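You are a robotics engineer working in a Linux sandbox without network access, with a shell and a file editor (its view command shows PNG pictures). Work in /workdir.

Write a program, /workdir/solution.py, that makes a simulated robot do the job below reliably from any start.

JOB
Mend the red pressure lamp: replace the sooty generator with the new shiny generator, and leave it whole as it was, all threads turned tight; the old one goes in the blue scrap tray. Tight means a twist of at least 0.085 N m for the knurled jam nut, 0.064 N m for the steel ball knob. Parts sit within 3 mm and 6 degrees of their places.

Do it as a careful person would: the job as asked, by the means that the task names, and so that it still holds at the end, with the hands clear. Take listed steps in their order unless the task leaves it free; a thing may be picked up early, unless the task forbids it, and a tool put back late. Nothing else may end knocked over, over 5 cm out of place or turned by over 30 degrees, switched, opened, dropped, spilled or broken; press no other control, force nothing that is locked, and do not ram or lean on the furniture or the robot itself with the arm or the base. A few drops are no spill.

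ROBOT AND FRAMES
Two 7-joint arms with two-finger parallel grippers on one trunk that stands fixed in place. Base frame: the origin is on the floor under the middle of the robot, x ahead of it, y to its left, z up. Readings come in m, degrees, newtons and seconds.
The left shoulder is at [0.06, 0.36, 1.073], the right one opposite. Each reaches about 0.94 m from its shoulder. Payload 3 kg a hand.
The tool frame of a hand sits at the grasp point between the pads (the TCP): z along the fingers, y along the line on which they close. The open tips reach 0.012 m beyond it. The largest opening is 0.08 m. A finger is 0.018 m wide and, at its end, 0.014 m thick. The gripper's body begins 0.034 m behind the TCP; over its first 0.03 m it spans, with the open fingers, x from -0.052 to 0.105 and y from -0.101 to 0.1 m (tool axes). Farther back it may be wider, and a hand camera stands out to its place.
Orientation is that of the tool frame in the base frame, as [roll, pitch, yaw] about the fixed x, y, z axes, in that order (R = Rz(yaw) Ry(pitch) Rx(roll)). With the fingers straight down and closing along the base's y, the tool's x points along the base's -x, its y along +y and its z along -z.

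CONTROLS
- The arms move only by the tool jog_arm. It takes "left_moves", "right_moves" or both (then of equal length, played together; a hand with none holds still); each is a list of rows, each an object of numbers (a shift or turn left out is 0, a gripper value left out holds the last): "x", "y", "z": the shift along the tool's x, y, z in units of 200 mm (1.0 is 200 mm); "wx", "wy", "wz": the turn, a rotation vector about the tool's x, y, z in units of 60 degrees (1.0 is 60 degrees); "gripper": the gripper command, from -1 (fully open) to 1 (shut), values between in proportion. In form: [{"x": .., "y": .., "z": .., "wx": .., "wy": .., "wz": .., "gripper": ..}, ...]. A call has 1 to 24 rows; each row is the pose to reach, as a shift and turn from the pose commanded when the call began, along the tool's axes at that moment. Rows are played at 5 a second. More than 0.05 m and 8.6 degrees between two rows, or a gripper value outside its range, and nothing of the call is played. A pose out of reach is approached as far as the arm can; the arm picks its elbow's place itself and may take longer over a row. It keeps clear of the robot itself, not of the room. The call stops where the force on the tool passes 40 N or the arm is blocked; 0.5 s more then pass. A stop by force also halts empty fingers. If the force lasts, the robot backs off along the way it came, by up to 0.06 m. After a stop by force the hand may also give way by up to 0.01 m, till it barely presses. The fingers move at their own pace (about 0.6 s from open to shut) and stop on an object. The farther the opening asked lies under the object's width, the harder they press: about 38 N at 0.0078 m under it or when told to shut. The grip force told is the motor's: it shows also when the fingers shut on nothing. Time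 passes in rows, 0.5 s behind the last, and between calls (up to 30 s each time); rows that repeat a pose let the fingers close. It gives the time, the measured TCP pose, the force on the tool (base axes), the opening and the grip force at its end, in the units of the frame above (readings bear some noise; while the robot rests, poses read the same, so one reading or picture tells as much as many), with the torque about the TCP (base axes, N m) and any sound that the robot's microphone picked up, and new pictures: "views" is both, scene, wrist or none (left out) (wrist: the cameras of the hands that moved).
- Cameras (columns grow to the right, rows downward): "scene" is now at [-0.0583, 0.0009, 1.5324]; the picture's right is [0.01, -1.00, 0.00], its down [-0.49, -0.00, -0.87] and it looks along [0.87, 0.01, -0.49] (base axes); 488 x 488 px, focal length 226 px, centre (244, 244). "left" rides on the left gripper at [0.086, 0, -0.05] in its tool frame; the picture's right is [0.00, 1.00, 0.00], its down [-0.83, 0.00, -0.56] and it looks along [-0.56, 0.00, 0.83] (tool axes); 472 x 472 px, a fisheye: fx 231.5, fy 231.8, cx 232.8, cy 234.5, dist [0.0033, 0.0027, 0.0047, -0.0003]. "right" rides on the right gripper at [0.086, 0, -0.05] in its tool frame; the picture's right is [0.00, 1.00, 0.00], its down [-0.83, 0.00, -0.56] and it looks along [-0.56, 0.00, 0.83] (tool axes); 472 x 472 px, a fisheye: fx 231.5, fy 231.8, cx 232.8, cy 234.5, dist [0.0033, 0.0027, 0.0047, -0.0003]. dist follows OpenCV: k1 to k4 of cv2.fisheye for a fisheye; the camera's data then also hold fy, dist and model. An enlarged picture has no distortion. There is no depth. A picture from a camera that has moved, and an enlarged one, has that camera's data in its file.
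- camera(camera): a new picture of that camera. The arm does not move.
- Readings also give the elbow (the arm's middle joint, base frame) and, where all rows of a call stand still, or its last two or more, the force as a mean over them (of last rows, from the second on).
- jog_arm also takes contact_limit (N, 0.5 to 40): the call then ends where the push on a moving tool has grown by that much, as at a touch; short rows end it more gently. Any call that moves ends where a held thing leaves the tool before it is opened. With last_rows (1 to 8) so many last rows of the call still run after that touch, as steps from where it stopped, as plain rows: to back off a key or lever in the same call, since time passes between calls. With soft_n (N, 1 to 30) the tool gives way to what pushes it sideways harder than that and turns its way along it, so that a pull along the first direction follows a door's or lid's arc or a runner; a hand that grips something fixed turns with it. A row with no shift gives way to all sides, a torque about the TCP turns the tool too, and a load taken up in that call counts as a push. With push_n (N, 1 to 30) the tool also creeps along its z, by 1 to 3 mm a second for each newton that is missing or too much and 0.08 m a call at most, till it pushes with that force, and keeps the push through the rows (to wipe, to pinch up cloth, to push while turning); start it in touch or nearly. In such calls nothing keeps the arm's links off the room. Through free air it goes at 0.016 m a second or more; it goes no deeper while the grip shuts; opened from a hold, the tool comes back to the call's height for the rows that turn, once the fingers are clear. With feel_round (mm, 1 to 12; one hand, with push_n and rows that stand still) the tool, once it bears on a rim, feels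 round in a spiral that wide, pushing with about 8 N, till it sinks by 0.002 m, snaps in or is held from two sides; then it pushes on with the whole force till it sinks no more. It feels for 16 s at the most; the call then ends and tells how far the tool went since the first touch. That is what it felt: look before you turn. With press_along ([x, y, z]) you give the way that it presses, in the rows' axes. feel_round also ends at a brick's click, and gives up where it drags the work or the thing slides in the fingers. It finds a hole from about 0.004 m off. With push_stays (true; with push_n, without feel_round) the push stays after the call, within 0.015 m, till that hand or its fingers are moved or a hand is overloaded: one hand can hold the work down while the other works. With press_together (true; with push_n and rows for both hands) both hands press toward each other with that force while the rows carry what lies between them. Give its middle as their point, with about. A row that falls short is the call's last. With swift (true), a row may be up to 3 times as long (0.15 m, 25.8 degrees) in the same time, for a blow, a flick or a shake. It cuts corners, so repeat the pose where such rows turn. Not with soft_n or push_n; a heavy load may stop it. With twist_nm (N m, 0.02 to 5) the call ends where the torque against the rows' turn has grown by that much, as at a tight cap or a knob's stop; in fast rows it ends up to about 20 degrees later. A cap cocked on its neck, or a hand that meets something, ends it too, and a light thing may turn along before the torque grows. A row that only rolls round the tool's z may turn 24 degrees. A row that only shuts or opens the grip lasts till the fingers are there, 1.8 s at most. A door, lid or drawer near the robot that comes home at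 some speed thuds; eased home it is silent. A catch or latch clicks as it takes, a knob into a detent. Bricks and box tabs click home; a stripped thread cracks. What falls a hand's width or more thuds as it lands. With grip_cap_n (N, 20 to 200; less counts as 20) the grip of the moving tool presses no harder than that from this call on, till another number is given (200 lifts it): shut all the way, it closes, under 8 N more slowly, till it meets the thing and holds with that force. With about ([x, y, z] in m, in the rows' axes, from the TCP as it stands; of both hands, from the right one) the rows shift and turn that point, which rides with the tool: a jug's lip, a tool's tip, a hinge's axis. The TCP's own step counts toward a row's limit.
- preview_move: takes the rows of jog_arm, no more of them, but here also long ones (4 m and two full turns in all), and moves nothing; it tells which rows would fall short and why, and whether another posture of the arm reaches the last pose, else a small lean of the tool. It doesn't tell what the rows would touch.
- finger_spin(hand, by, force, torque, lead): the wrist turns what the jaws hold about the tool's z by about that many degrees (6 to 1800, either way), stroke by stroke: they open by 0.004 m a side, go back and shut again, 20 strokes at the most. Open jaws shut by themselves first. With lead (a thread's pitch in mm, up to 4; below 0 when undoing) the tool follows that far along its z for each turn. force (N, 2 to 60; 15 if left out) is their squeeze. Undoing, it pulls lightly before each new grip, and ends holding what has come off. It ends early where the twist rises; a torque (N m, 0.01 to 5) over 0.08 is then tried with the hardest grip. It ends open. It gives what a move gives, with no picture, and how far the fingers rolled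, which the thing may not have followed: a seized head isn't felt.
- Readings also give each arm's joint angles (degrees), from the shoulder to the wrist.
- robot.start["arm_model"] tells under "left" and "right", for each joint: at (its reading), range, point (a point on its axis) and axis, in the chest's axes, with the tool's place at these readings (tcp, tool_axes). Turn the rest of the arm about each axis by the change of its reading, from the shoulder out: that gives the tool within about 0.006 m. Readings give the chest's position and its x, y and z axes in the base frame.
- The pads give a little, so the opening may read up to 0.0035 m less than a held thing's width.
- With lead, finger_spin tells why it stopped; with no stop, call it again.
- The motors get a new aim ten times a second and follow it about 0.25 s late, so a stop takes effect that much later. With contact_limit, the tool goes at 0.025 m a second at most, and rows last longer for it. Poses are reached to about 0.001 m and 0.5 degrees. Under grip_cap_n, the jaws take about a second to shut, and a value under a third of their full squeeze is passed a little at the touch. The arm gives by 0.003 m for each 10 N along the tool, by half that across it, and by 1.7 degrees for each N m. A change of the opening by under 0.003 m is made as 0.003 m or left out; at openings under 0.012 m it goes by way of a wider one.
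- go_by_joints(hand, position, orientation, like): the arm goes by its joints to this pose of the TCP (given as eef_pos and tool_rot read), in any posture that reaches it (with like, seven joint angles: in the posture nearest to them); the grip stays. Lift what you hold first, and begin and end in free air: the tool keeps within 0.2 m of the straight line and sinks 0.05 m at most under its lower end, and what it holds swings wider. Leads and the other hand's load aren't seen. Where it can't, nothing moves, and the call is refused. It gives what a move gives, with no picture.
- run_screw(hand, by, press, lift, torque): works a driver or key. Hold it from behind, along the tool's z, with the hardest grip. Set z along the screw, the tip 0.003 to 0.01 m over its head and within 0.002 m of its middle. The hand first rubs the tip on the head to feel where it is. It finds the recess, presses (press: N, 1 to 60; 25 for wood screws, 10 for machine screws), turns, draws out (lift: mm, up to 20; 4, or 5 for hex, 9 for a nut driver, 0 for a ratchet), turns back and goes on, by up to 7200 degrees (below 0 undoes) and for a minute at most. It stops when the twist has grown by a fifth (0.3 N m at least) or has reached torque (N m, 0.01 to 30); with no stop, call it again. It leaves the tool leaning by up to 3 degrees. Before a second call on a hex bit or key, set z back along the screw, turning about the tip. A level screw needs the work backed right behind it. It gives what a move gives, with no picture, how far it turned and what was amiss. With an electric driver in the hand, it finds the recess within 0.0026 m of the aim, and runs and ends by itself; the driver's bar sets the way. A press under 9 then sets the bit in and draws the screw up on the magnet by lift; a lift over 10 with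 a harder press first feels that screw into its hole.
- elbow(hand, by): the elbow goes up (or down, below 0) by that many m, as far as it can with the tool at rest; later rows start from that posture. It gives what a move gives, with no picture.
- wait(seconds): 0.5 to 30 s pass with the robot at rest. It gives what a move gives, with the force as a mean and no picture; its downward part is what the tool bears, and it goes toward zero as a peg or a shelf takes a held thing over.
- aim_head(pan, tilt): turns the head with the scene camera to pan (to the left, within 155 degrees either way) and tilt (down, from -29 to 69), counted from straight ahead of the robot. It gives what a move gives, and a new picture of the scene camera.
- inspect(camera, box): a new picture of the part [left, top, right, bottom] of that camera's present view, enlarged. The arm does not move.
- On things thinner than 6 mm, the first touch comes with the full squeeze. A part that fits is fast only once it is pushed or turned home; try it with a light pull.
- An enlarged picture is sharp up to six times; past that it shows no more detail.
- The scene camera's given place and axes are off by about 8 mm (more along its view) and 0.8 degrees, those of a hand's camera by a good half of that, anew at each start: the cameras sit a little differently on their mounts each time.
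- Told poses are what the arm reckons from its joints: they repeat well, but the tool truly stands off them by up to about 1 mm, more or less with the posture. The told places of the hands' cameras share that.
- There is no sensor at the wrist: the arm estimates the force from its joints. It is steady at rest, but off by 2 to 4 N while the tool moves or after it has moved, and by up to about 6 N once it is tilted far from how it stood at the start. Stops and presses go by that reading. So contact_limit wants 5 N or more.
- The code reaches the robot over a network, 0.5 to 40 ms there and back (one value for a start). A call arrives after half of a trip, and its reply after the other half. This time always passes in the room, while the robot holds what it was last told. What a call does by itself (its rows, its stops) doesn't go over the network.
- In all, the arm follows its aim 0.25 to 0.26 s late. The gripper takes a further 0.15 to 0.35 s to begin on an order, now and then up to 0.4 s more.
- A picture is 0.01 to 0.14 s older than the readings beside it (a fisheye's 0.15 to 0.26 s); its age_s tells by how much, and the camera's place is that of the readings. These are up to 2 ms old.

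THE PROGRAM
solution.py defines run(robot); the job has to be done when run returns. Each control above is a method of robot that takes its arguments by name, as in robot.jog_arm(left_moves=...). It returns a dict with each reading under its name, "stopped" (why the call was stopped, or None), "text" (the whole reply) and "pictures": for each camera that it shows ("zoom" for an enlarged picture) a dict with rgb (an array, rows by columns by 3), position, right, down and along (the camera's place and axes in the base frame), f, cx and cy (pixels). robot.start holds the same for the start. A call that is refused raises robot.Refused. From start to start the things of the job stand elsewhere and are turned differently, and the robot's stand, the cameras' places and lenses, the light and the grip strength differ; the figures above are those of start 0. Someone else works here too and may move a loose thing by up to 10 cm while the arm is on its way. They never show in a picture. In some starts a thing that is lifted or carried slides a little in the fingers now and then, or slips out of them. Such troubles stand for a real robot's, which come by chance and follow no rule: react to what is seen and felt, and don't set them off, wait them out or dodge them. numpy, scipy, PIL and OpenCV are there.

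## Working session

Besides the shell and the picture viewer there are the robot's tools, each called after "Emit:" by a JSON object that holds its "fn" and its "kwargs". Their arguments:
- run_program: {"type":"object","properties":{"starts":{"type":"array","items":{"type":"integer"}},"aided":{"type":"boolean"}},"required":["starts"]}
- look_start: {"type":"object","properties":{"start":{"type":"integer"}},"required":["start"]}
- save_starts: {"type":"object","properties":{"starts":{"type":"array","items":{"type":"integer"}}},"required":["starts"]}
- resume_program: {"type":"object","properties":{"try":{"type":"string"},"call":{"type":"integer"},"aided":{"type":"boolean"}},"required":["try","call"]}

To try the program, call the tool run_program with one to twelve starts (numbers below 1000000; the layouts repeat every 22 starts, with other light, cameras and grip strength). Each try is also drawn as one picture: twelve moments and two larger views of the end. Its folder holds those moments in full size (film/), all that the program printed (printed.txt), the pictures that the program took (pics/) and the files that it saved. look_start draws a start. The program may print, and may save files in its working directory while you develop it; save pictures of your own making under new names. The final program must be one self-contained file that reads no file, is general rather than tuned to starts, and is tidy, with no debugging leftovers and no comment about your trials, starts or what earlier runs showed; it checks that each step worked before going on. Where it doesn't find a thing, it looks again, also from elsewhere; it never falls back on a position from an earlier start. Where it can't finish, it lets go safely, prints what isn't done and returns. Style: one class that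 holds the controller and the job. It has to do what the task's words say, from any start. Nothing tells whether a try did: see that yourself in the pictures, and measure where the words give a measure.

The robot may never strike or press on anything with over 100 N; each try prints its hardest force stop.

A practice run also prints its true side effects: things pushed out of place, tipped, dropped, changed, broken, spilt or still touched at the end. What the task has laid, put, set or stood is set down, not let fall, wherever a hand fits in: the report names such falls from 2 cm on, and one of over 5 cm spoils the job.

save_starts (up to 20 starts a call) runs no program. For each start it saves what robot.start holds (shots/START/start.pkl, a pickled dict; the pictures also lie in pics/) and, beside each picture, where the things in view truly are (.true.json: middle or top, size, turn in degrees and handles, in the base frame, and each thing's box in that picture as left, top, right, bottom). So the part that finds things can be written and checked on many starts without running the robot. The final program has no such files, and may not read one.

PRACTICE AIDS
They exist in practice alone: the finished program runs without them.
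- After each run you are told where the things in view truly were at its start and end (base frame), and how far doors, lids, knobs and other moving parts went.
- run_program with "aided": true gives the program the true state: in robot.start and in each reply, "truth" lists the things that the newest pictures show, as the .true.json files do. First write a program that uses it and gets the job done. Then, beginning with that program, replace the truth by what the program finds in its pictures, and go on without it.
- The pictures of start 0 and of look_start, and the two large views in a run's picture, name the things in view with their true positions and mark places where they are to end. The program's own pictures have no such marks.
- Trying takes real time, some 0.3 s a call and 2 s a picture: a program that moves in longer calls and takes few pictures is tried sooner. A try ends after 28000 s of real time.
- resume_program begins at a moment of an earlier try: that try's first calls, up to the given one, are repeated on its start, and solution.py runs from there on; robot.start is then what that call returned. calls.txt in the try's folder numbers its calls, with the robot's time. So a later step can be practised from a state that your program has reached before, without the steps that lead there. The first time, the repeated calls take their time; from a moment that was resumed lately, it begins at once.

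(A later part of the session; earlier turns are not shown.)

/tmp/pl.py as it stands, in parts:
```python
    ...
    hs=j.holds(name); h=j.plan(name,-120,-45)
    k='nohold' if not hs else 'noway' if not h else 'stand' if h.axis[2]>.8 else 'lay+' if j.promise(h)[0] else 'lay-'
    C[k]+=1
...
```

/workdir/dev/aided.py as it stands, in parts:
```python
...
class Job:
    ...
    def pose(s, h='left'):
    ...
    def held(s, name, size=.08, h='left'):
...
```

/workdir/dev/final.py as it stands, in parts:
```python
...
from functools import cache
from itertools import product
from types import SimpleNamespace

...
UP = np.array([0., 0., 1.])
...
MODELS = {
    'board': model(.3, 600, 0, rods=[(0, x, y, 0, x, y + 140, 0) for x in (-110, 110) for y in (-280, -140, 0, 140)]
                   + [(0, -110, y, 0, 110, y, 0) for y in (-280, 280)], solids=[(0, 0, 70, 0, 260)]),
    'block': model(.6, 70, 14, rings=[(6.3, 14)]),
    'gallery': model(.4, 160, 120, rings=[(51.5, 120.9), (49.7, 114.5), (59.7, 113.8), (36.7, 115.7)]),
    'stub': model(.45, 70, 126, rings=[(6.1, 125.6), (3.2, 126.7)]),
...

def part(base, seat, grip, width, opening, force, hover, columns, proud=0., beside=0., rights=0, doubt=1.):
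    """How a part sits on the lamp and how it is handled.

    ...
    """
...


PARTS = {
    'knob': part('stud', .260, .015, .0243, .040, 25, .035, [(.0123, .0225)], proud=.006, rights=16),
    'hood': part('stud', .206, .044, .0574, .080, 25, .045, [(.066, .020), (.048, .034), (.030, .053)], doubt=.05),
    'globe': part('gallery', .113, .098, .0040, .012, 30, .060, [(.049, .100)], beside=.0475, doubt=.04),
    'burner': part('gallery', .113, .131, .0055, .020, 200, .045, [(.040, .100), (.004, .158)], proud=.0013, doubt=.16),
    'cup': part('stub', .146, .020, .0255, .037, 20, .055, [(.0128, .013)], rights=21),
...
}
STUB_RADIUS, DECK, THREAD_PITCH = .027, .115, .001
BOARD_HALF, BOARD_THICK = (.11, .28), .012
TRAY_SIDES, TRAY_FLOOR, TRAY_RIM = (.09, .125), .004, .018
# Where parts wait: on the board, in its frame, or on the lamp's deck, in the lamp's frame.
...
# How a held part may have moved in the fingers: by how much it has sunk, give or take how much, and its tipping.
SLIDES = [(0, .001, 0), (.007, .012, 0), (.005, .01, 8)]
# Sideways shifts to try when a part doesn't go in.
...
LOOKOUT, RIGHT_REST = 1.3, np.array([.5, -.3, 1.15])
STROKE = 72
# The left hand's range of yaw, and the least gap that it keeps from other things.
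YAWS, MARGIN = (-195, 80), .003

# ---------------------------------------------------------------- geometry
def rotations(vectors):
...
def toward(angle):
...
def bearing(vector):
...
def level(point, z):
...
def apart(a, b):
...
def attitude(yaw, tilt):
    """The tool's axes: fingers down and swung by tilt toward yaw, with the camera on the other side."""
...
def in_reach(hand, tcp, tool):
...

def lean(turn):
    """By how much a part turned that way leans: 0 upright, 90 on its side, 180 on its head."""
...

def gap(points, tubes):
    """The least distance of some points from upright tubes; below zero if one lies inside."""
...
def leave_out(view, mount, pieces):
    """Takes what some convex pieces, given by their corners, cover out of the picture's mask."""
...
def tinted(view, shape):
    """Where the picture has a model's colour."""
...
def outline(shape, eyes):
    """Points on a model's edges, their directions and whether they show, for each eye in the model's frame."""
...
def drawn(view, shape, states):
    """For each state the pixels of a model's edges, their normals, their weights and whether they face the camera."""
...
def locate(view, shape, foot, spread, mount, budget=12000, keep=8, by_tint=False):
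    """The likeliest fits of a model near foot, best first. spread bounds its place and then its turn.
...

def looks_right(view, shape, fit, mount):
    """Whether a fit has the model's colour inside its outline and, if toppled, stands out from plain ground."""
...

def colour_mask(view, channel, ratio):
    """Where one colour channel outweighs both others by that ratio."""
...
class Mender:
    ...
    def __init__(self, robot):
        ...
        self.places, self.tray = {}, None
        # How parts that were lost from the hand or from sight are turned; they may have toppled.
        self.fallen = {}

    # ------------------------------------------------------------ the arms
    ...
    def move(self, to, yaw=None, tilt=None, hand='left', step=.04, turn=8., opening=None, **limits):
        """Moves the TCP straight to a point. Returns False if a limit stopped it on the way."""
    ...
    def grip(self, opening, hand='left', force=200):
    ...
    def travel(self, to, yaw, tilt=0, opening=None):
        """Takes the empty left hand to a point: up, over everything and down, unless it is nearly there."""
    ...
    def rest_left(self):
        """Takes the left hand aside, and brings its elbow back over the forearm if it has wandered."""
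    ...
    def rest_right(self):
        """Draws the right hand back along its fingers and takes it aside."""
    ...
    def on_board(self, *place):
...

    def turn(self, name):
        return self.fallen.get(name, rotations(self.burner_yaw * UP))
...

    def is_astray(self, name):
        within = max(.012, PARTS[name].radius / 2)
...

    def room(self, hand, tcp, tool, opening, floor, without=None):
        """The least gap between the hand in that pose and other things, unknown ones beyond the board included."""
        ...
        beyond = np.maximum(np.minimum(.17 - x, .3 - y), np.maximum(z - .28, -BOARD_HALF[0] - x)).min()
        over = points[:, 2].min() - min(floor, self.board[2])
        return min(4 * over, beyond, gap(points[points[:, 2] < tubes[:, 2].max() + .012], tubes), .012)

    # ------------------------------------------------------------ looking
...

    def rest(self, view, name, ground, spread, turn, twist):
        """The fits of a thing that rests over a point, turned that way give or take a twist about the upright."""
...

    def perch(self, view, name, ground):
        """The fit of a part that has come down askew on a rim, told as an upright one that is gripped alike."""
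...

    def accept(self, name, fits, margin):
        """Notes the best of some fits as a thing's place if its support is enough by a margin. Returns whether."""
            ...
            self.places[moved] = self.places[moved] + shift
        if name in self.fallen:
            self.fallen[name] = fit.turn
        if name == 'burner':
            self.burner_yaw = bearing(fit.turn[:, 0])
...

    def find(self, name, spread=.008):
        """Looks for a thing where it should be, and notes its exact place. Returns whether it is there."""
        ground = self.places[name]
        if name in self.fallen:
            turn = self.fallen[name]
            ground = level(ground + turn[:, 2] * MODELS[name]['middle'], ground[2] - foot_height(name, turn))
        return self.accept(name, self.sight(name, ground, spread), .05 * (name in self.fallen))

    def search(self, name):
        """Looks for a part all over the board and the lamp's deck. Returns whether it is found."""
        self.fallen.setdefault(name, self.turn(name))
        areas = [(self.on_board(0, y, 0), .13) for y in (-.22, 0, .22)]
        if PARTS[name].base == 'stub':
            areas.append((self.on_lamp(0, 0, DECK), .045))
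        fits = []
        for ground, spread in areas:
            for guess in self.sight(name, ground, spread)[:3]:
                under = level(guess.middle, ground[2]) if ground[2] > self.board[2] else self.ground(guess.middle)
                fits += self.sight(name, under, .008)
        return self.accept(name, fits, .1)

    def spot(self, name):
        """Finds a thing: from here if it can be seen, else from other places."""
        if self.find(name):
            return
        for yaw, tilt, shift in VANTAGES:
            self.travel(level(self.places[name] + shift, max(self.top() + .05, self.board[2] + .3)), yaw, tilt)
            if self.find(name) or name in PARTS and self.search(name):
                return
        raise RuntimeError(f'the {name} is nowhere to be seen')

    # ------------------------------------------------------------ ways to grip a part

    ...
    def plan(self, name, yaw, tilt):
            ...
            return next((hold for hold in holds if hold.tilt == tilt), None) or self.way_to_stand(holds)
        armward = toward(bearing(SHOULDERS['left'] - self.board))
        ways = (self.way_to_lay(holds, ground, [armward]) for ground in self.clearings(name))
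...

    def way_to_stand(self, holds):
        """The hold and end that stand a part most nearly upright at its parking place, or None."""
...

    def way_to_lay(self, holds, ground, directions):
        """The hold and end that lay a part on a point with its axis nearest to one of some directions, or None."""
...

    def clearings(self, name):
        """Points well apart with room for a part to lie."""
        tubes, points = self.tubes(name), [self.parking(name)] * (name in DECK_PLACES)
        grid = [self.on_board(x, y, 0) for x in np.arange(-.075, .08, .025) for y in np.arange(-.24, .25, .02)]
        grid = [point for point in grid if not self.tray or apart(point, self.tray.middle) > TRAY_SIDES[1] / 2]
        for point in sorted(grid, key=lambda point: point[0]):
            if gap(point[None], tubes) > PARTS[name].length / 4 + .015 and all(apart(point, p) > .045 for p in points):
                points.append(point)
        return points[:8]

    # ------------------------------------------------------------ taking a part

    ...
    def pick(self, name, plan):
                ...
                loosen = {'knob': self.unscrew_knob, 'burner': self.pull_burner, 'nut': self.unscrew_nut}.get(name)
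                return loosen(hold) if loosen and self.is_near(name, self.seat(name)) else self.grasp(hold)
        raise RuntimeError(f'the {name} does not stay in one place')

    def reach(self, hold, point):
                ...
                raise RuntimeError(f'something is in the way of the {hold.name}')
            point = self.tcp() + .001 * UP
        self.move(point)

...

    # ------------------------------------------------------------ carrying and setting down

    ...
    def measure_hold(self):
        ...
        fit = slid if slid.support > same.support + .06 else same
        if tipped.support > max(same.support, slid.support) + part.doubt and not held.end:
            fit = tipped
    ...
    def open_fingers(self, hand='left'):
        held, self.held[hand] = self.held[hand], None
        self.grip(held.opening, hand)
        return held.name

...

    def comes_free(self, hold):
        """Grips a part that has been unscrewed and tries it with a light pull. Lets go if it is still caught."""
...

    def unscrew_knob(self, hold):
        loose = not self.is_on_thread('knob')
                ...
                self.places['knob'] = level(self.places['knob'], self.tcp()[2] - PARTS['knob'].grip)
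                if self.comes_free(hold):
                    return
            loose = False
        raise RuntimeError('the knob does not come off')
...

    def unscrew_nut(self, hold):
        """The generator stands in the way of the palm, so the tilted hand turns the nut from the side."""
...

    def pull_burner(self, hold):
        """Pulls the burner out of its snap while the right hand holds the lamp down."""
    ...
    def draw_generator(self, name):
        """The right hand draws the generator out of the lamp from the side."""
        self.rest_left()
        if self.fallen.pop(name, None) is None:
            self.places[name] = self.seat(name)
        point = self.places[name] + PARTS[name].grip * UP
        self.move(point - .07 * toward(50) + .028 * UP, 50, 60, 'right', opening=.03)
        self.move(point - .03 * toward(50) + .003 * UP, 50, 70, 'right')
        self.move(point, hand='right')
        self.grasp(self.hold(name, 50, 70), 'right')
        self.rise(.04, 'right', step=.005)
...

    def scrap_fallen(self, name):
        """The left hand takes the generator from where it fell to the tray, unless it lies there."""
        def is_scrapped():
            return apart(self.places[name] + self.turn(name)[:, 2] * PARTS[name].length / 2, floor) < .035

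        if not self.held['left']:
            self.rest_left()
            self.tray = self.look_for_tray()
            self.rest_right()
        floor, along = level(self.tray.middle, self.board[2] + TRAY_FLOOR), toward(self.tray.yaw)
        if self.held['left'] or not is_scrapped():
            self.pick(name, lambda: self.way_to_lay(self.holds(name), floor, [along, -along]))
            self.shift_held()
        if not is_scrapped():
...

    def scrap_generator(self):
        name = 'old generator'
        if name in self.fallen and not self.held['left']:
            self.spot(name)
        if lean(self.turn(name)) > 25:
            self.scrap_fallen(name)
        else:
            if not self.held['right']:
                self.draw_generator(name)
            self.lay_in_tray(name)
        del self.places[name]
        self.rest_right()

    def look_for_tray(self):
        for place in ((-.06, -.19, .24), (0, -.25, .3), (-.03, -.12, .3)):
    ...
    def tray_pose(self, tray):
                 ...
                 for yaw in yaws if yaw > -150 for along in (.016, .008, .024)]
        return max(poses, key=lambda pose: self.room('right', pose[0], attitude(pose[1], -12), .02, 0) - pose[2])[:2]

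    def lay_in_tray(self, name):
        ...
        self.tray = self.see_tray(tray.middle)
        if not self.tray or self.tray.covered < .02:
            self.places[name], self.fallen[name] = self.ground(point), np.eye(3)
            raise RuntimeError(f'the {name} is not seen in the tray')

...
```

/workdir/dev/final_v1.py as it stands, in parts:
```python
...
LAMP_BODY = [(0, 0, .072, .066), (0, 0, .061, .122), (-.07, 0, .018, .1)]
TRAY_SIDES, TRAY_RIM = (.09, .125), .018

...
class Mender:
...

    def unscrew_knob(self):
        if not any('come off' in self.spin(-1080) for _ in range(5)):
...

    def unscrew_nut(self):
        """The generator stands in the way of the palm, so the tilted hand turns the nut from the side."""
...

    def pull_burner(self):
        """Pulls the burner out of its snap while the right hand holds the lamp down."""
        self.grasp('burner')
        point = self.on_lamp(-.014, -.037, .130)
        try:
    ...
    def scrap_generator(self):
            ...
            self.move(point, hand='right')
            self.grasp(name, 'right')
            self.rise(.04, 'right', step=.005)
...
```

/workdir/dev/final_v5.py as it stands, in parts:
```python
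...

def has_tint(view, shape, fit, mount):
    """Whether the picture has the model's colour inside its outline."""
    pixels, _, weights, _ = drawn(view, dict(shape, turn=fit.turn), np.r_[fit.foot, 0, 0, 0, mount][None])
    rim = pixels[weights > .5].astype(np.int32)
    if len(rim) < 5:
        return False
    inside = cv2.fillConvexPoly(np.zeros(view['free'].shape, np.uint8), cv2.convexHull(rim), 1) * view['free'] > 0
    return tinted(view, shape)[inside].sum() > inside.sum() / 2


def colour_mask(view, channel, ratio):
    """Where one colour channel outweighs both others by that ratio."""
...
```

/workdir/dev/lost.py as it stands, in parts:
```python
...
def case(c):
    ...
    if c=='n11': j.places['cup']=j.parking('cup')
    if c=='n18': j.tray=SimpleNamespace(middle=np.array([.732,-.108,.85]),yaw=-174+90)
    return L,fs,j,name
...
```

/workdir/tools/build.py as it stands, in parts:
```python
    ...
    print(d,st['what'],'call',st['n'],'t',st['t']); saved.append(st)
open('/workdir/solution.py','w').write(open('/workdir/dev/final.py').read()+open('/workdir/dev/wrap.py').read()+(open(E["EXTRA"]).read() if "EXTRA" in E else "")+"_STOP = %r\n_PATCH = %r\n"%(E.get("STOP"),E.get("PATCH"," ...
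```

View /tmp/m.png

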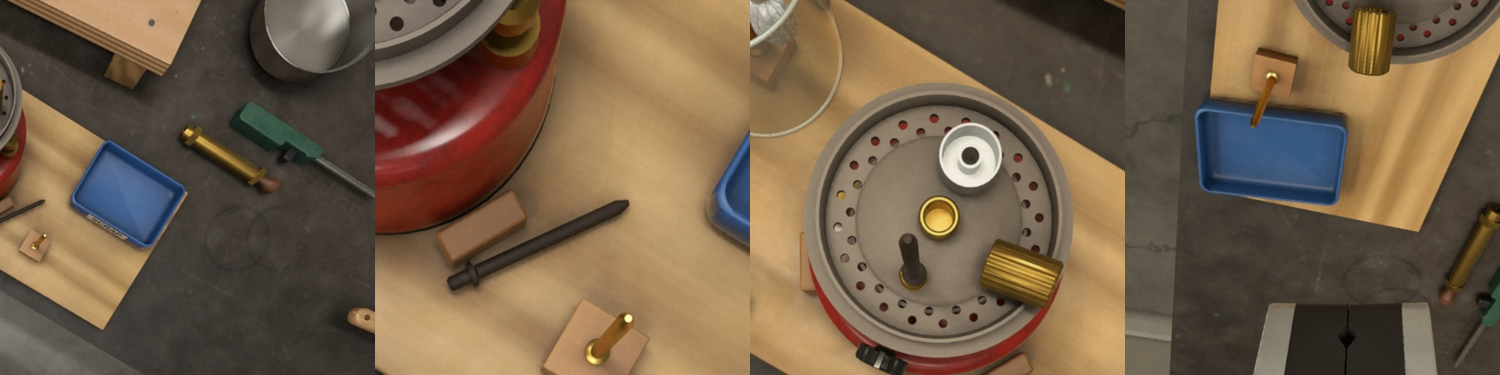

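```bash
cd /workdir; for d in runs/0*; do n=$(wc -l < $d/calls.txt 2>/dev/null); echo "${d:5:3} $n"; done | awk '{c[$1]++; s[$1]+=$2} END{for(k in c) if (s[k]>1500) print k,c[k],s[k]}' | sort | tr '\n' ';'; echo; grep -il "left the tool\|slipped\|lost" runs/0[0-3]*/printed.txt runs/04[012]*/printed.txt runs/0[0-3]*/log.txt runs/04[012]*/log.txt 2>/dev/null | while read f; do echo "$f: $(grep -i -m1 "left the tool\|slipped\|lost" $f | cut -c1-110)"; done
```

```text
039 12 6722;041 12 5206;043 12 5806;045 12 7196;
runs/041_start18/printed.txt: Trying to tighten the jam nut: the nut slipped out of the fingers
runs/041_start18/log.txt: 351 710.5 jog_ l 5  [9.4, -27.3, 241.0] -110 F [-1, -1, 0] op 8.3 0 q [34, 50, -4, 49, -41, 92, -76] STOP stopbash: runs/002_start1/calls.txt: No such file or directory
```

```bash
cd /workdir; sed -i 's/yaw=-174+90/yaw=6/' dev/lost.py; cat > /tmp/h48.py <<'E'
import sys; sys.path.insert(0,'/workdir/dev')
from lost import *
L,fs,j,name=case('n18'); P=PARTS[name]
print('directly standable lying poses (x,y): az list')
for x in (-.085,-.04,0,.04,.085):
  for y in (-.1,-.125,-.15):
    ok=[]
    for az in range(0,360,30):
        Q=rotations(az*UP)@rotations([0,90,0]); j.fallen[name]=Q; mid=j.on_board(x,y,P.radius); j.places[name]=mid-Q[:,2]*P.length/2
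        if gap(mid[None],j.tubes(name))<.01: continue
        hs=j.holds(name); w=j.way_to_stand(hs)
        ok+=['%d%s'%(az,'(%d)'%w.tilt if w else '.')] if hs else []
    print(x,y,' '.join(ok))
E
OMP_NUM_THREADS=1 python3 /tmp/h48.py
```

```text
directly standable lying poses (x,y): az list
-0.085 -0.1 0. 60. 90. 120. 150(-35) 180(-45) 210(-35) 240(-35) 270(-35) 300(-35) 330.
-0.085 -0.125 
-0.085 -0.15 
-0.04 -0.1 0. 30. 60. 90. 120. 150. 180. 210(15) 240(15) 270(15) 300. 330.
-0.04 -0.125 
-0.04 -0.15 
0 -0.1 240(15) 270(15)
0 -0.125 30. 60. 90. 120. 150. 210(15) 240(15) 270(15) 300. 330.
0 -0.15 90(0)
0.04 -0.1 
0.04 -0.125 
0.04 -0.15 
0.085 -0.1 
0.085 -0.125 
0.085 -0.15 
```

```bash
cd /workdir; python3 - <<'E'
p='dev/final.py'; s=open(p).read()
def rep(a,b):
    global s
    assert s.count(a)==1,(s.count(a),a)
    s=s.replace(a,b)
a=s.index("        armward = toward("); b=s.index('    def way_to_stand(')
s=s[:a]+'''        slack = 16 * (lean(self.turn(name)) > 120)
        lays = (way for ground in self.clearings(name) for hold in holds for way in self.ends(hold, ground, 90, slack))
        return self.way_to_stand(holds) or next(filter(self.can_stand_next, lays), None)

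    def can_stand_next(self, way):
        """Whether a part laid down that way can be stood up from there."""
        name, before = way.name, (self.places[way.name], self.turn(way.name))
        self.places[name], self.fallen[name] = way.end[0], rotations(bearing(way.axis) * UP) @ rotations([0, 90, 0])
        stand = self.way_to_stand(self.holds(name))
        self.places[name], self.fallen[name] = before
        return stand is not None

'''+s[b:]
a=s.index("    def way_to_lay("); b=s.index('    # ------------------------------------------------------------ taking a part')
s=s[:a]+'''    def clearings(self, name):
        """Points of the board, outside the tray, with room for a part to lie."""
        tubes = self.tubes(name)
        points = (self.on_board(x, y, 0) for x in np.arange(-.085, .09, .028) for y in np.arange(-.24, .25, .028))
        return (point for point in points if gap(point[None], tubes) > PARTS[name].length / 4 + .012
                and not (self.tray and apart(point, self.tray.middle) < TRAY_SIDES[1] / 2))

'''+s[b:]
rep('''        floor, along = level(self.tray.middle, self.board[2] + TRAY_FLOOR), toward(self.tray.yaw)
        if self.held['left'] or not is_scrapped():
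            self.pick(name, lambda: self.way_to_lay(self.holds(name), floor, [along, -along]))
''','''        floor = level(self.tray.middle, self.board[2] + TRAY_FLOOR)
        if self.held['left'] or not is_scrapped():
            self.pick(name, plan)
''')
rep('''            return apart(self.places[name] + self.turn(name)[:, 2] * PARTS[name].length / 2, floor) < .035

''','''            return apart(self.places[name] + self.turn(name)[:, 2] * PARTS[name].length / 2, floor) < .035

        def plan():
            ways = [way for hold in self.holds(name) for way in self.ends(hold, floor, 90, 0)]
            return max(ways, key=lambda way: round(abs(way.axis @ toward(self.tray.yaw)), 1), default=None)

''')
open(p,'w').write(s)
E
sed -i "s/'lay+' if j.promise(h)\[0\] else 'lay-'/'lay+'/" /tmp/pl.py
cat > /tmp/h48.py <<'E'
import sys; sys.path.insert(0,'/workdir/dev')
from lost import *
def show(j,name,mid,az,z=0):
    Q=rotations(az*UP)@rotations([0,90,0]); j.fallen[name]=Q; P=PARTS[name]
    j.places[name]=j.board+[*mid,z+P.radius]-Q[:,2]*P.length/2
    t=time.process_time(); w=j.plan(name,-110,-45); print(name,mid,az,w and (round(w.yaw),w.tilt,np.round((w.end[0]-j.board)*1000),round(w.end[1]),w.end[2],round(bearing(w.axis))),'%.0fs'%(time.process_time()-t))
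L,fs,j,name=case('n18'); show(j,name,(-.027,-.12),56); show(j,name,(-.027,-.12),-124)
L,fs,j,name=case('n11'); show(j,name,(-.005,-.039),100,.115);  show(j,name,(-.005,-.039),-80,.115)
E
(OMP_NUM_THREADS=1 python3 /tmp/h48.py;  OMP_NUM_THREADS=1 python3 /tmp/pl.py "new generator" "fit the new" 20) > /tmp/a.txt & time OMP_NUM_THREADS=1 python3 /tmp/pl.py nut "tighten the jam" 30; wait; cat /tmp/a.txt
```

```text
[-82, -255, 10] 9 15; [-88, -57, 10] -169 -45; [-87, -58, 10] -170 -45; [-88, -226, 10] -166 -50; [-87, -58, 10] -170 -45; [-70, -98, 10] -81 -35; [-100, -243, 10] 14 15; nut {'lay+': 7, 'nohold': 16, 'stand': 5, 'noway': 2}
nut (-0.027, -0.12) 56 None 11s
nut (-0.027, -0.12) -124 (26, 25, array([ 11., -26., 115.]), -136, -65, 178) 1s
nut (-0.005, -0.039) 100 None 4s
nut (-0.005, -0.039) -80 None 1s
[-125, -219, 4] 10 0; [-125, -246, 4] -171 -35; [-124, -250, 4] -166 -50; [-125, -246, 4] -171 -20; new generator {'lay+': 4, 'nohold': 11, 'noway': 2, 'stand': 3}
real	1m14.648s
user	1m41.682s
sys	0m46.240s
```

```bash
cd /workdir; cp dev/final.py dev/final_v6.py; python3 - <<'E'
p='dev/final.py'; s=open(p).read()
def rep(a,b):
    global s
    assert s.count(a)==1,(s.count(a),a)
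    s=s.replace(a,b)
def cut(a,b,new=''):
    global s
    assert s.count(a)==1 and s.count(b)==1,(s.count(a),a,s.count(b),b)
    i,k=s.index(a),s.index(b); assert i<k
    s=s[:i]+new+s[k:]
rep('from itertools import product\n','')
cut('def part(base,','STUB_RADIUS, DECK','''def part(base, seat, grip, width, opening, force, hover, columns, proud=0., beside=0., doubt=1.):
    """How a part sits on the lamp and how it is handled.

    Fitted, its foot is seat over the board, in line with base; it rests proud of that till screwed or pushed home.
    It is gripped at grip over its foot and beside its axis; hover above that, the hand stops to look.
    columns are cylinders (radius, height) that contain it.
    It counts as tipped if that makes its picture's support better by doubt.
    """
    return SimpleNamespace(base=base, seat=seat, grip=grip, width=width, opening=opening, force=force, hover=hover,
                           columns=columns, radius=columns[0][0], proud=proud, beside=beside, doubt=doubt)


PARTS = {
    'knob': part('stud', .260, .015, .0243, .040, 25, .035, [(.0123, .0225)], proud=.006),
    'hood': part('stud', .206, .044, .0574, .080, 25, .045, [(.066, .020), (.048, .034), (.030, .053)], doubt=.05),
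    'globe': part('gallery', .113, .098, .0040, .012, 30, .060, [(.049, .100)], beside=.0475, doubt=.04),
    'burner': part('gallery', .113, .131, .0055, .020, 200, .045, [(.040, .100), (.004, .158)], proud=.0013, doubt=.16),
    'cup': part('stub', .146, .020, .0255, .037, 20, .055, [(.0128, .013)]),
    'nut': part('stub', .116, .023, .0203, .031, 30, .070, [(.0104, .030)], proud=.0055),
    'old generator': part('stub', .116, .056, .0050, .022, 30, .040, [(.0045, .012), (.003, .082)]),
    'new generator': part('stub', .116, .061, .0053, .022, 30, .040, [(.0045, .012), (.003, .082)], doubt=.035),
}
''')
rep('TRAY_SIDES, TRAY_FLOOR, TRAY_RIM = (.09, .125), .004, .018','TRAY_SIDES, TRAY_RIM = (.09, .125), .018')
rep("SLIDES = [(0, .001, 0), (.007, .012, 0), (.005, .01, 8)]","SLIDES = [(0, .001, 0), (.009, .014, 0), (.005, .01, 8)]")
cut('def lean(turn):','def gap(points')
cut('def looks_right(','def colour_mask(','''def has_tint(view, shape, fit, mount):
    """Whether the picture has the model's colour inside its outline."""
    pixels, _, weights, _ = drawn(view, dict(shape, turn=fit.turn), np.r_[fit.foot, 0, 0, 0, mount][None])
    rim = pixels[weights > .5].astype(np.int32)
    if len(rim) < 5:
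        return False
    inside = cv2.fillConvexPoly(np.zeros(view['free'].shape, np.uint8), cv2.convexHull(rim), 1) * view['free'] > 0
    return tinted(view, shape)[inside].sum() > inside.sum() / 2


''')
rep('''        # How parts that were lost from the hand or from sight are turned; they may have toppled.
        self.fallen = {}
''','''        # Parts that have slipped from the hand or out of sight since they were last gripped.
        self.lost = set()
''')
cut('    def turn(self, name):','    def is_astray(','''    def upright(self):
        """The axes of a standing part. All but the burner are round, so they share its yaw."""
        return rotations(self.burner_yaw * UP)

    def is_near(self, name, place, within=.012):
        return np.linalg.norm(self.places[name] - place) < within

''')
rep('''    def room(self, hand, tcp, tool, opening, floor, without=None):''','''    def room(self, hand, tcp, tool, opening, without=None):''')
rep('''        over = points[:, 2].min() - min(floor, self.board[2])
        return min(4 * over, beyond, gap(points[points[:, 2] < tubes[:, 2].max() + .012], tubes), .012)
''','''        return min(beyond, gap(points[points[:, 2] < tubes[:, 2].max() + .012], tubes), .012)
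''')
rep("attitude(pose[1], -12), .02, 0) - pose[2])","attitude(pose[1], -12), .02) - pose[2])")
cut('    def rest(self, view','    def perch(','''    def sight(self, name, foot, spread, hidden=()):
        """Looks for a thing that stands near a point. Returns the picture and the fits, best first.

        What some hidden tubes cover is left out of the picture.
        """
        shape, wide = dict(MODELS[name], turn=self.upright()), spread > .02
        view = self.look(foot + shape['middle'] * UP, shape['size'] + 2 * max(spread - .015, 0))
        ring = np.array([toward(angle) for angle in range(0, 360, 15)])
        leave_out(view, self.mount, [np.vstack([level(tube, z) + tube[3] * ring for z in (foot[2], tube[2])])
                                     for tube in hidden if tube[2] > foot[2] + .005])
        return view, locate(view, shape, foot, [spread, spread, 0, 0, 0, 40 * (name == 'burner')], self.mount,
                            80000 if wide else 12000, int(8 + 200 * spread), wide)

''')
cut('    def perch(','    def accept(','''    def perch(self, view, name):
        """The fit of a part that has come down askew on a rim, told as an upright one that is gripped alike."""
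        fit = SimpleNamespace(foot=self.places[name] + .004 * UP, turn=self.upright())
        for spread in ([.018, .018, .008, 10, 10], [.004, .004, .004, 5, 5]):
            fit = locate(view, dict(MODELS[name], turn=fit.turn), fit.foot, spread, self.mount, 60000, 16)[0]
        fit.foot += PARTS[name].grip * (fit.turn[:, 2] - UP)
        fit.support -= PARTS[name].doubt
        return fit

''')
rep('''        if name in self.fallen:
            self.fallen[name] = fit.turn
''','')
cut('    def find(self','    def spot(','''    def find(self, name, spread=.008):
        """Looks for a thing where it should be, and notes its exact place. Returns whether it is there."""
        view, fits = self.sight(name, self.places[name], spread)
        if name in self.lost and name in ('globe', 'hood'):
            fits.append(self.perch(view, name))
        return self.accept(name, fits, .05 * (name in self.lost))

    def search(self, name):
        """Looks for a part all over the board and the lamp's deck. Returns whether it is found."""
        self.lost.add(name)
        areas, found = [(self.on_board(0, y, 0), .13) for y in (-.22, 0, .22)], []
        if PARTS[name].base == 'stub':
            areas.append((self.on_lamp(0, 0, DECK), .045))
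        # The globe and the burner stand one round the other; nothing else can be inside another thing.
        tubes = self.tubes(name)[:0 if name in ('globe', 'burner') else None]

        def plausible(foot, spread):
            view, fits = self.sight(name, foot, spread, tubes)
            return [fit for fit in fits
                    if gap(fit.middle[None], tubes) > 0 and has_tint(view, MODELS[name], fit, self.mount)]

        for middle, spread in areas:
            for guess in plausible(middle, spread)[:3]:
                found += plausible(guess.foot if middle[2] > self.board[2] else self.ground(guess.foot), .008)
        return self.accept(name, found, .1)

''')
rep("f'the {name} is nowhere to be seen')\n\n    # ------------------------------------------------------------ ways to grip a part","f'the {name} is not seen standing anywhere')\n\n    # ------------------------------------------------------------ ways to grip a part")
cut('    # ------------------------------------------------------------ ways to grip a part','    # ------------------------------------------------------------ carrying and setting down','''    # ------------------------------------------------------------ taking a part

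    def grip_point(self, name, yaw):
        return self.places[name] + PARTS[name].grip * UP + PARTS[name].beside * toward(yaw - 90)

    def clear_yaw(self, name, usual, tilt):
        """The yaw that leaves the left hand most room round a stray part, and is nearest to the usual one."""
        rooms = {}
        for yaw in YAWS:
            tcp, tool = self.grip_point(name, yaw), attitude(yaw, tilt)
            if in_reach('left', tcp, tool):
                rooms[yaw] = self.room('left', tcp, tool, PARTS[name].opening, name)
        if max(rooms.values(), default=0) < MARGIN:
            raise RuntimeError(f'the hand has no room round the {name}')
        return max(rooms, key=lambda yaw: rooms[yaw] - 1e-5 * abs(yaw - usual))

    def take(self, name, usual_yaw, tilt=0):
        """Gets a part into the left hand: follows it if it has been moved, loosens it if it is fitted."""
        if self.held['left']:
            return
        if name in self.lost:
            self.spot(name)
        for _ in range(5):
            foot, yaw = self.places[name], self.clear_yaw(name, usual_yaw, tilt) if self.is_astray(name) else usual_yaw
            self.travel(self.grip_point(name, yaw) + PARTS[name].hover * UP, yaw, tilt, PARTS[name].opening)
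            self.spot(name)
            if self.is_near(name, foot, .008):
                self.reach(name, yaw, tilt)
                loosen = {'knob': self.unscrew_knob, 'burner': self.pull_burner, 'nut': self.unscrew_nut}.get(name)
                return loosen() if loosen and self.is_near(name, self.seat(name)) else self.grasp(name)
        raise RuntimeError(f'the {name} does not stay in one place')

    def reach(self, name, yaw, tilt):
        """Lowers the open fingers round a part."""
        point = self.grip_point(name, yaw)
        self.travel(point + PARTS[name].hover * .7 * UP, yaw, tilt)
        if not self.move(point, contact_limit=7) and not self.move(point, contact_limit=6):
            if self.tcp()[2] > point[2] + .006:
                raise RuntimeError(f'something is in the way of the {name}')
            point = self.tcp() + .001 * UP
        self.move(point)

    def grasp(self, name, hand='left'):
        """Shuts the fingers on a part, and notes its foot and its axes in the tool's frame."""
        self.grip(0, hand, PARTS[name].force)
        if abs(self.now[hand + '_opening'] - PARTS[name].width) > .003:
            raise RuntimeError(f'the {name} is not between the fingers')
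        self.held[hand] = SimpleNamespace(name=name, foot=self.tool(hand).T @ (self.places[name] - self.tcp(hand)),
                                          turn=self.tool(hand).T @ self.upright())
        self.lost.discard(name)

    def check_hold(self, hand):
        """Raises if the hand has lost its part, after noting where that most likely is."""
        held = self.held[hand]
        if held and self.now[hand + '_opening'] < PARTS[held.name].width / 2:
            foot, self.held[hand] = self.held_foot(hand), None
            known = [self.mouth(held.name), self.parking(held.name)]
            self.places[held.name] = next((place for place in known if apart(place, foot) < .015), self.ground(foot))
            self.lost.add(held.name)
            raise RuntimeError(f'the {held.name} slipped out of the fingers')

''')
rep("YAWS, MARGIN = (-195, 80), .003","YAWS, MARGIN = range(-195, 80, 15), .003")
rep("# The left hand's range of yaw, and the least gap that it keeps from other things.","# The yaws at which the left hand can grip a stray part, and the least gap that it then keeps from other things.")
rep(" + part.doubt and not held.end:"," + part.doubt:")
rep("        self.grip(held.opening, hand)\n","        self.grip(PARTS[held.name].opening, hand)\n")
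rep("    def comes_free(self, hold):","    def comes_free(self, name):")
rep("        point = self.tcp()\n        self.grasp(hold)","        point = self.tcp()\n        self.grasp(name)")
rep("def unscrew_knob(self, hold)","def unscrew_knob(self)")
rep("                if self.comes_free(hold):\n                    return\n            loose","                if self.comes_free('knob'):\n                    return\n            loose")
rep("def unscrew_nut(self, hold)","def unscrew_nut(self)")
rep("self.comes_free(hold)","self.comes_free('nut')")
rep("def pull_burner(self, hold)","def pull_burner(self)")
rep("        self.grasp(hold)\n        point = self.on_lamp","        self.grasp('burner')\n        point = self.on_lamp")
rep('''        self.rest_left()
        if self.fallen.pop(name, None) is None:
            self.places[name] = self.seat(name)
        point = self.places[name] + PARTS[name].grip * UP
''','''        if name in self.lost:
            self.rest_right()
            self.spot(name)
        else:
            self.places[name] = self.seat(name)
        self.rest_left()
        point = self.grip_point(name, 50)
''')
rep("self.grasp(self.hold(name, 50, 70), 'right')","self.grasp(name, 'right')")
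cut('    def scrap_fallen(','    def look_for_tray(','''    def scrap_generator(self):
        name = 'old generator'
        if name in self.lost:
            self.rest_left()
        if name not in self.lost or self.look_for_tray().covered < COVERED:
            if not self.held['right']:
                self.draw_generator(name)
            self.lay_in_tray(name)
        del self.places[name]
        self.rest_right()

''')
rep('''        if not self.tray or self.tray.covered < .02:
            self.places[name], self.fallen[name] = self.ground(point), np.eye(3)
''','''        if not self.tray or self.tray.covered < COVERED:
            self.places[name] = self.ground(point)
            self.lost.add(name)
''')
rep("STROKE = 72\n","STROKE = 72\n# The share of the tray's floor that is covered, at the least, when the generator lies in it.\nCOVERED = .02\n")
open(p,'w').write(s)
E
grep -n "fallen\|hold\.\|lean(\|\.length\|rights\|self.turn" dev/final.py; wc -l dev/final.py; awk 'length>120' dev/final.py; python3 -m pyflakes dev/final.py 2>&1 | head; grep -n "fallen\|\.end\|hold\b\|rights" dev/mock.py dev/faults.py | head -20; grep -h "   tray" runs/045_*/log.txt | awk '{print $(9)}' | sort | uniq -c | tr '\n' ' '
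```

```text
1251 dev/final.py
python3.13: No module named pyflakes
dev/mock.py:51:        if l<max(PARTS[k].rights+1,8): s.Q[k]=np.eye(3)
dev/faults.py:23:        h=self.held['left']; foot,yaw,tilt=h.end; print('hold',round(h.yaw),h.tilt,'w',round(h.width*1000),'->',np.round((foot-self.board)*1000).astype(int),round(yaw),tilt); r0(self)
     19 np.float64(0.0),       1 np.float64(0.002),       1 np.float64(0.006),       1 np.float64(0.045),       1 np.float64(0.078),       2 np.float64(0.081),       1 np.float64(0.085),       2 np.float64(0.094),       1 np.float64(0.096),       1 np.float64(0.102),       1 np.float64(0.105),       1 np.float64(0.115),       1 np.float64(0.121),       1 np.float64(0.123),       1 np.float64(0.124),       1 np.float64(0.128),       1 np.float64(0.133),       1 np.float64(0.136),       1 np.float64(0.137),       1 np.float64(0.173),       1 np.float64(0.193),       1 np.float64(0.195),       1 np.float64(0.293),       1 np.float64(0.305),       1 np.float64(0.41), 
```

```bash
cd /workdir; for f in runs/045_*/log.txt; do grep -h "   tray" $f | sed -e 's/np.float64//g' | awk '{printf "%s ", ($5=="None"?"None":$9)} END{print ""}'; done | tr '\n' '|'; echo; sed -n 1,200p dev/mock.py | head -120; cat dev/faults.py
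```

```text
(0.0), (0.123), (0.105), (0.085), |(0.0), (0.0), (0.121), (0.096), |(0.0), (0.0), (0.195), (0.305), |(0.0), (0.006), (0.124), (0.081), |(0.0), (0.002), (0.193), (0.41), |(0.0), (0.045), (0.136), (0.094), |(0.0), (0.0), (0.128), (0.133), |(0.0), (0.0), (0.102), (0.078), |(0.0), |(0.0), (0.0), (0.137), (0.094), |(0.0), (0.0), (0.173), (0.293), |(0.0), (0.0), (0.115), (0.081), |
import sys, json, pickle, importlib
import numpy as np
from types import SimpleNamespace as NS
from scipy.spatial.transform import Rotation as Rot
sys.path.insert(0,'/workdir/dev')
import final as F
from final import UP, PARTS, MODELS, rotations, toward, apart, level

def truth(n):
    T={}
    import glob
    for f in glob.glob(f'/workdir/shots/{n}/pics/*.true.json'):
        for t in json.load(open(f))['things']: T[t['name']]=t
    return T

class Mock:
    class Refused(Exception): pass
    def __init__(s,n,fault=None):
        s.start=pickle.load(open(f'/workdir/shots/{n}/start.pkl','rb'))
        T=truth(n); s.T=T; s.fault=fault
        s.L=np.array([*T['steel ball knob']['centre'][:2],.832]); s.yaw=T['red lamp fount']['yaw']+90 if 'red lamp fount' in T else 0
        s.byaw=0.
        s.G=s.L-.027*toward(s.yaw)
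        s.block=s.L+F.BLOCK
        s.P={k:(s.G if p.base=='stub' else s.L)+p.seat*UP for k,p in PARTS.items()}
        s.P['new generator']=s.L+F.BOARD_PLACES['new generator']
        s.Q={k:np.eye(3) for k in PARTS}
        t=T['scrap']; s.tray=NS(middle=level(t['top'],.85),yaw=t['yaw'],covered=0,misfit=0)
        s.p={h:np.array(s.start[h+'_eef_pos']) for h in F.SHOULDERS}
        s.R={h:Rot.from_euler('xyz',s.start[h+'_tool_rot'],degrees=True).as_matrix() for h in F.SHOULDERS}
        s.op={h:.08 for h in F.SHOULDERS}; s.held={h:None for h in F.SHOULDERS}; s.gf={h:0 for h in F.SHOULDERS}
        s.t=0; s.n=0; s.tw=0; s.rows=[]; s.looks=0; s.fixed={'nut','burner','knob'}; s.strokes=0; s.step=''
    def reply(s,stopped=None,text=''):
        s.n+=1
        r=dict(stopped=stopped,text=text,time_s=s.t)
        for h in s.p:
            r.update({h+'_eef_pos':list(s.p[h]),h+'_tool_rot':list(Rot.from_matrix(s.R[h]).as_euler('xyz',degrees=True)),h+'_opening':s.op[h],h+'_gripper_force':s.gf[h],h+'_ft_force':[0,0,0],h+'_joint angles':[0,0,8,0,0,0,0]})
        if s.fault: s.fault(s)
        return r
    def floor(s,name,f):
        if F.lean(s.Q[name])>1 or name=='old generator':
            return .832+.115*(apart(f,s.L)<.06)+F.foot_height(name,s.Q[name])
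        base=s.G if PARTS[name].base=='stub' else s.L
        if apart(f,base)<.004: return .832+PARTS[name].seat+PARTS[name].proud
        if apart(f,s.L)<.06: return .832+.115
        if name=='burner' and apart(f,s.block)<.004: return .835
        if name=='new generator': return .836
        return .832
    def settle(s,k):
        l=F.lean(s.Q[k]); ax=s.Q[k][:,2]
        if l<max(PARTS[k].rights+1,8): s.Q[k]=np.eye(3)
        elif l>160: s.Q[k]=rotations([0,180,0])
        else: s.Q[k]=rotations(F.bearing(ax)*UP)@rotations([0,90,0])
        if l>1: s.P[k][2]=s.floor(k,s.P[k])
    def gripto(s,h,w):
        if s.held[h]:
            if w>s.op[h]:
                k=s.held[h][0]; s.settle(k)
                if k=='old generator' and h=='right': s.tray.covered=.05; s.laid=s.P[k]+s.Q[k][:,2]*.041-s.tray.middle; s.P[k]=np.array([0,0,0.])
                s.held[h]=None; s.op[h]=w; s.gf[h]=0
            return
        c=[]
        for k,f in s.P.items():
            p=PARTS[k]; ax=s.Q[k][:,2]; t=np.clip((s.p[h]-f)@ax,0,p.length) if ax[2]<.9 else p.grip
            c.append((np.linalg.norm(f+t*ax+p.beside*toward(F.bearing(s.R[h][:,1])-180)-s.p[h]),k))
        d,k=min(c); wd=PARTS[k].length if abs(s.Q[k][:,2]@s.R[h][:,1])>np.sin(np.arctan2(PARTS[k].length,PARTS[k].width)) else PARTS[k].width
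        if d<.012 and w<wd<s.op[h]:
            if 60<F.lean(s.Q[k])<120:
                sk=rotations(F.wrap(2*(F.bearing(s.R[h][:,1])-F.bearing(s.Q[k][:,2])+90*(wd!=PARTS[k].length)))/2*UP); s.Q[k]=sk@s.Q[k]; s.P[k]=s.p[h]+sk@(s.P[k]-s.p[h])
            s.held[h]=(k,s.R[h].T@(s.P[k]-s.p[h]),s.R[h].T@s.Q[k]); s.op[h]=wd; s.gf[h]=30
        else: s.op[h]=max(w,0); s.gf[h]=30 if w<=0 else 0
    def jog_arm(s,left_moves=None,right_moves=None,**k):
        h='left' if left_moves else 'right'; rows=left_moves or right_moves
        assert 1<=len(rows)<=24
        p0,R0=s.p[h].copy(),s.R[h].copy()
        if 'push_n' in k:
            s.P['burner'][2]=.832+.113; s.t+=3; return s.reply(text='heard: snap')
        for r in rows:
            p=p0+R0@np.array([r.get(a,0)*.2 for a in 'xyz']); R=R0@rotations([r.get('w'+a,0)*60 for a in 'xyz'])
            if np.linalg.norm(p-s.p[h])>.05 or np.linalg.norm(F.rotation_vector(R.T@s.R[h]))>8.6: raise s.Refused('row too long %s'%s.step)
            s.t+=max(.2,np.linalg.norm(p-s.p[h])/.025 if 'contact_limit' in k else 0)
            if 'gripper' in r:
                assert -1<=r['gripper']<=1
                s.gripto(h,(1-r['gripper'])*.04)
            stop=False
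            if s.held[h]:
                name,off,q=s.held[h]; f=p+R@off; s.Q[name]=R@q
                if name=='nut' and ('contact_limit' not in k) and apart(f,s.G)<.004 and f[2]<.832+.13:
                    turn=F.rotation_vector(R@s.R[h].T)[2]
                    if 'twist_nm' in k and s.P['nut'][2]<=.832+.1161 and turn<0: return s.reply('the torque grew by the amount asked')
                    s.P['nut'][2]=np.clip(s.P['nut'][2]+turn/360*.0014,.832+.116,.832+.1215)
                    s.held[h]=(name,R.T@(s.P['nut']-p),q)
                else:
                    if F.lean(s.Q[name])<8 and name!='old generator': s.Q[name]=np.eye(3)
                    z=s.floor(name,f)
                    if 'contact_limit' in k and p[2]<s.p[h][2] and f[2]<z: p[2]+=z-f[2]; f[2]=z; stop=True
                    if name=='old generator' and h=='right' and p[2]<.832+.016: p[2]=.832+.016; stop=True
                    s.P[name]=f
            elif h=='right' and 'contact_limit' in k and apart(p,s.L)<.06 and p[2]<.832+.130: p[2]=.832+.130; stop=True
            s.p[h],s.R[h]=p,R
            s.rows.append((s.step,h,p.copy(),R.copy(),s.op[h],s.held[h],{a:b.copy() for a,b in s.P.items()}))
            if stop: return s.reply('push grew as much as asked')
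        s.t+=.5
        return s.reply()
    def wait(s,seconds): s.t+=seconds; return s.reply()
    def go_by_joints(s,**k): return s.reply()
    def finger_spin(s,hand,by,lead,torque=None):
        s.held['left']=None; s.op['left']=.032; s.t+=30
        s.P['knob'][2]=.832+(.266 if by<0 else .26); s.p['left'][2]=s.P['knob'][2]+.015
        return s.reply('it has come off its thread' if by<0 else 'the twist at the wrist rose')
    def inspect(s,camera,box):
        assert 0<=box[0]<box[2]<=472 and 0<=box[1]<box[3]<=472,box
        s.looks+=1; s.n+=1
        A=F.CAMERA_AXES@s.R[camera].T
        return dict(pictures=dict(zoom=dict(rgb=np.zeros((64,64,3),np.uint8),right=A[0],down=A[1],along=A[2],f=100.,cx=32,cy=32)),stopped=None,text='')

def install(m):
    def which(shape): return next(k for k,v in MODELS.items() if v['rings'] is shape['rings'] and v['tint']==shape['tint'])
    def locate(view,shape,foot,spread,mount,budget=0,keep=8,by_tint=False):
        k=which(shape)
import sys; sys.path.insert(0,'dev')
from mock import *
def mover(name,step,d):
    def f(m):
        if not getattr(m,'done',0) and m.step==step and apart(m.p['left'],m.P[name])<.07 and m.p['left'][2]-m.P[name][2]-PARTS[name].grip<.09:
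            m.done=1; m.P[name]=m.P[name]+d; print('  moved',name,m.P[name]-m.L)
    return f
def slip(name,step,z):
    def f(m):
        if not getattr(m,'done',0) and m.step==step and m.held['left'] and z(m.P[name]-m.L):
            m.done=1; m.held['left']=None; m.op['left']=0; m.P[name][2]=m.floor(name,m.P[name]); print('  slipped',name,m.P[name]-m.L)
    return f
def drop(name,step,z,to,lean,yaw):
    def f(m):
        h='right' if name=='old generator' else 'left'
        if not getattr(m,'done',0) and m.step==step and m.held[h] and m.P[name][2]-m.L[2]>z:
            m.done=1; m.held[h]=None; m.op[h]=0; m.Q[name]=rotations(yaw*UP)@rotations([0,lean,0]); m.P[name]=m.L+[*to,0]-m.Q[name][:,2]*PARTS[name].length/2; m.P[name][2]=m.floor(name,m.P[name]); print('  dropped',name,to,lean,yaw)
    return f
def play2(n,c):
    import io,contextlib
    r0=F.Mender.shift_held
    def rs(self):
        h=self.held['left']; foot,yaw,tilt=h.end; print('hold',round(h.yaw),h.tilt,'w',round(h.width*1000),'->',np.round((foot-self.board)*1000).astype(int),round(yaw),tilt); r0(self)
    F.Mender.shift_held=rs
    m=play(n,c); F.Mender.shift_held=r0
    print('   calls',m.n,{k:np.round((v-m.L)*1000).astype(int).tolist() for k,v in m.P.items() if k!='old generator' and np.linalg.norm(v-(m.G if PARTS[k].base=='stub' else m.L)-PARTS[k].seat*UP)>.002})
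cases=[mover('knob','tighten the knob',[.05,-.01,0]),mover('hood','fit the hood',[.06,-.03,0]),mover('nut','tighten the jam nut',[-.05,-.06,-.115]),
 mover('cup','fit the cup',[.03,.07,-.115]),mover('cup','fit the cup',[-.02,.03,0]),mover('globe','fit the globe',[0,-.04,0]),mover('burner','fit the burner',[0,-.05,-.003]),mover('new generator','fit the new generator',[.05,.02,0]),
 slip('knob','take off the knob',lambda f:f[1]>.08),slip('hood','take off the hood',lambda f:f[2]>.22),slip('globe','take off the globe',lambda f:f[2]>.13),slip('burner','pull the burner',lambda f:f[2]>.13),
 slip('cup','take off the cup',lambda f:f[2]>.16),slip('nut','unscrew the jam nut',lambda f:f[2]>.14),slip('new generator','fit the new generator',lambda f:f[2]>.01),
 slip('nut','tighten the jam nut',lambda f:f[2]>.13),slip('cup','fit the cup',lambda f:f[2]>.13),slip('burner','fit the burner',lambda f:f[2]>.02),slip('globe','fit the globe',lambda f:f[2]>.02),slip('hood','fit the hood',lambda f:f[2]>.02),slip('knob','tighten the knob',lambda f:f[2]>.02)]
if __name__=='__main__':
    for c in cases: play2(3,c)
```

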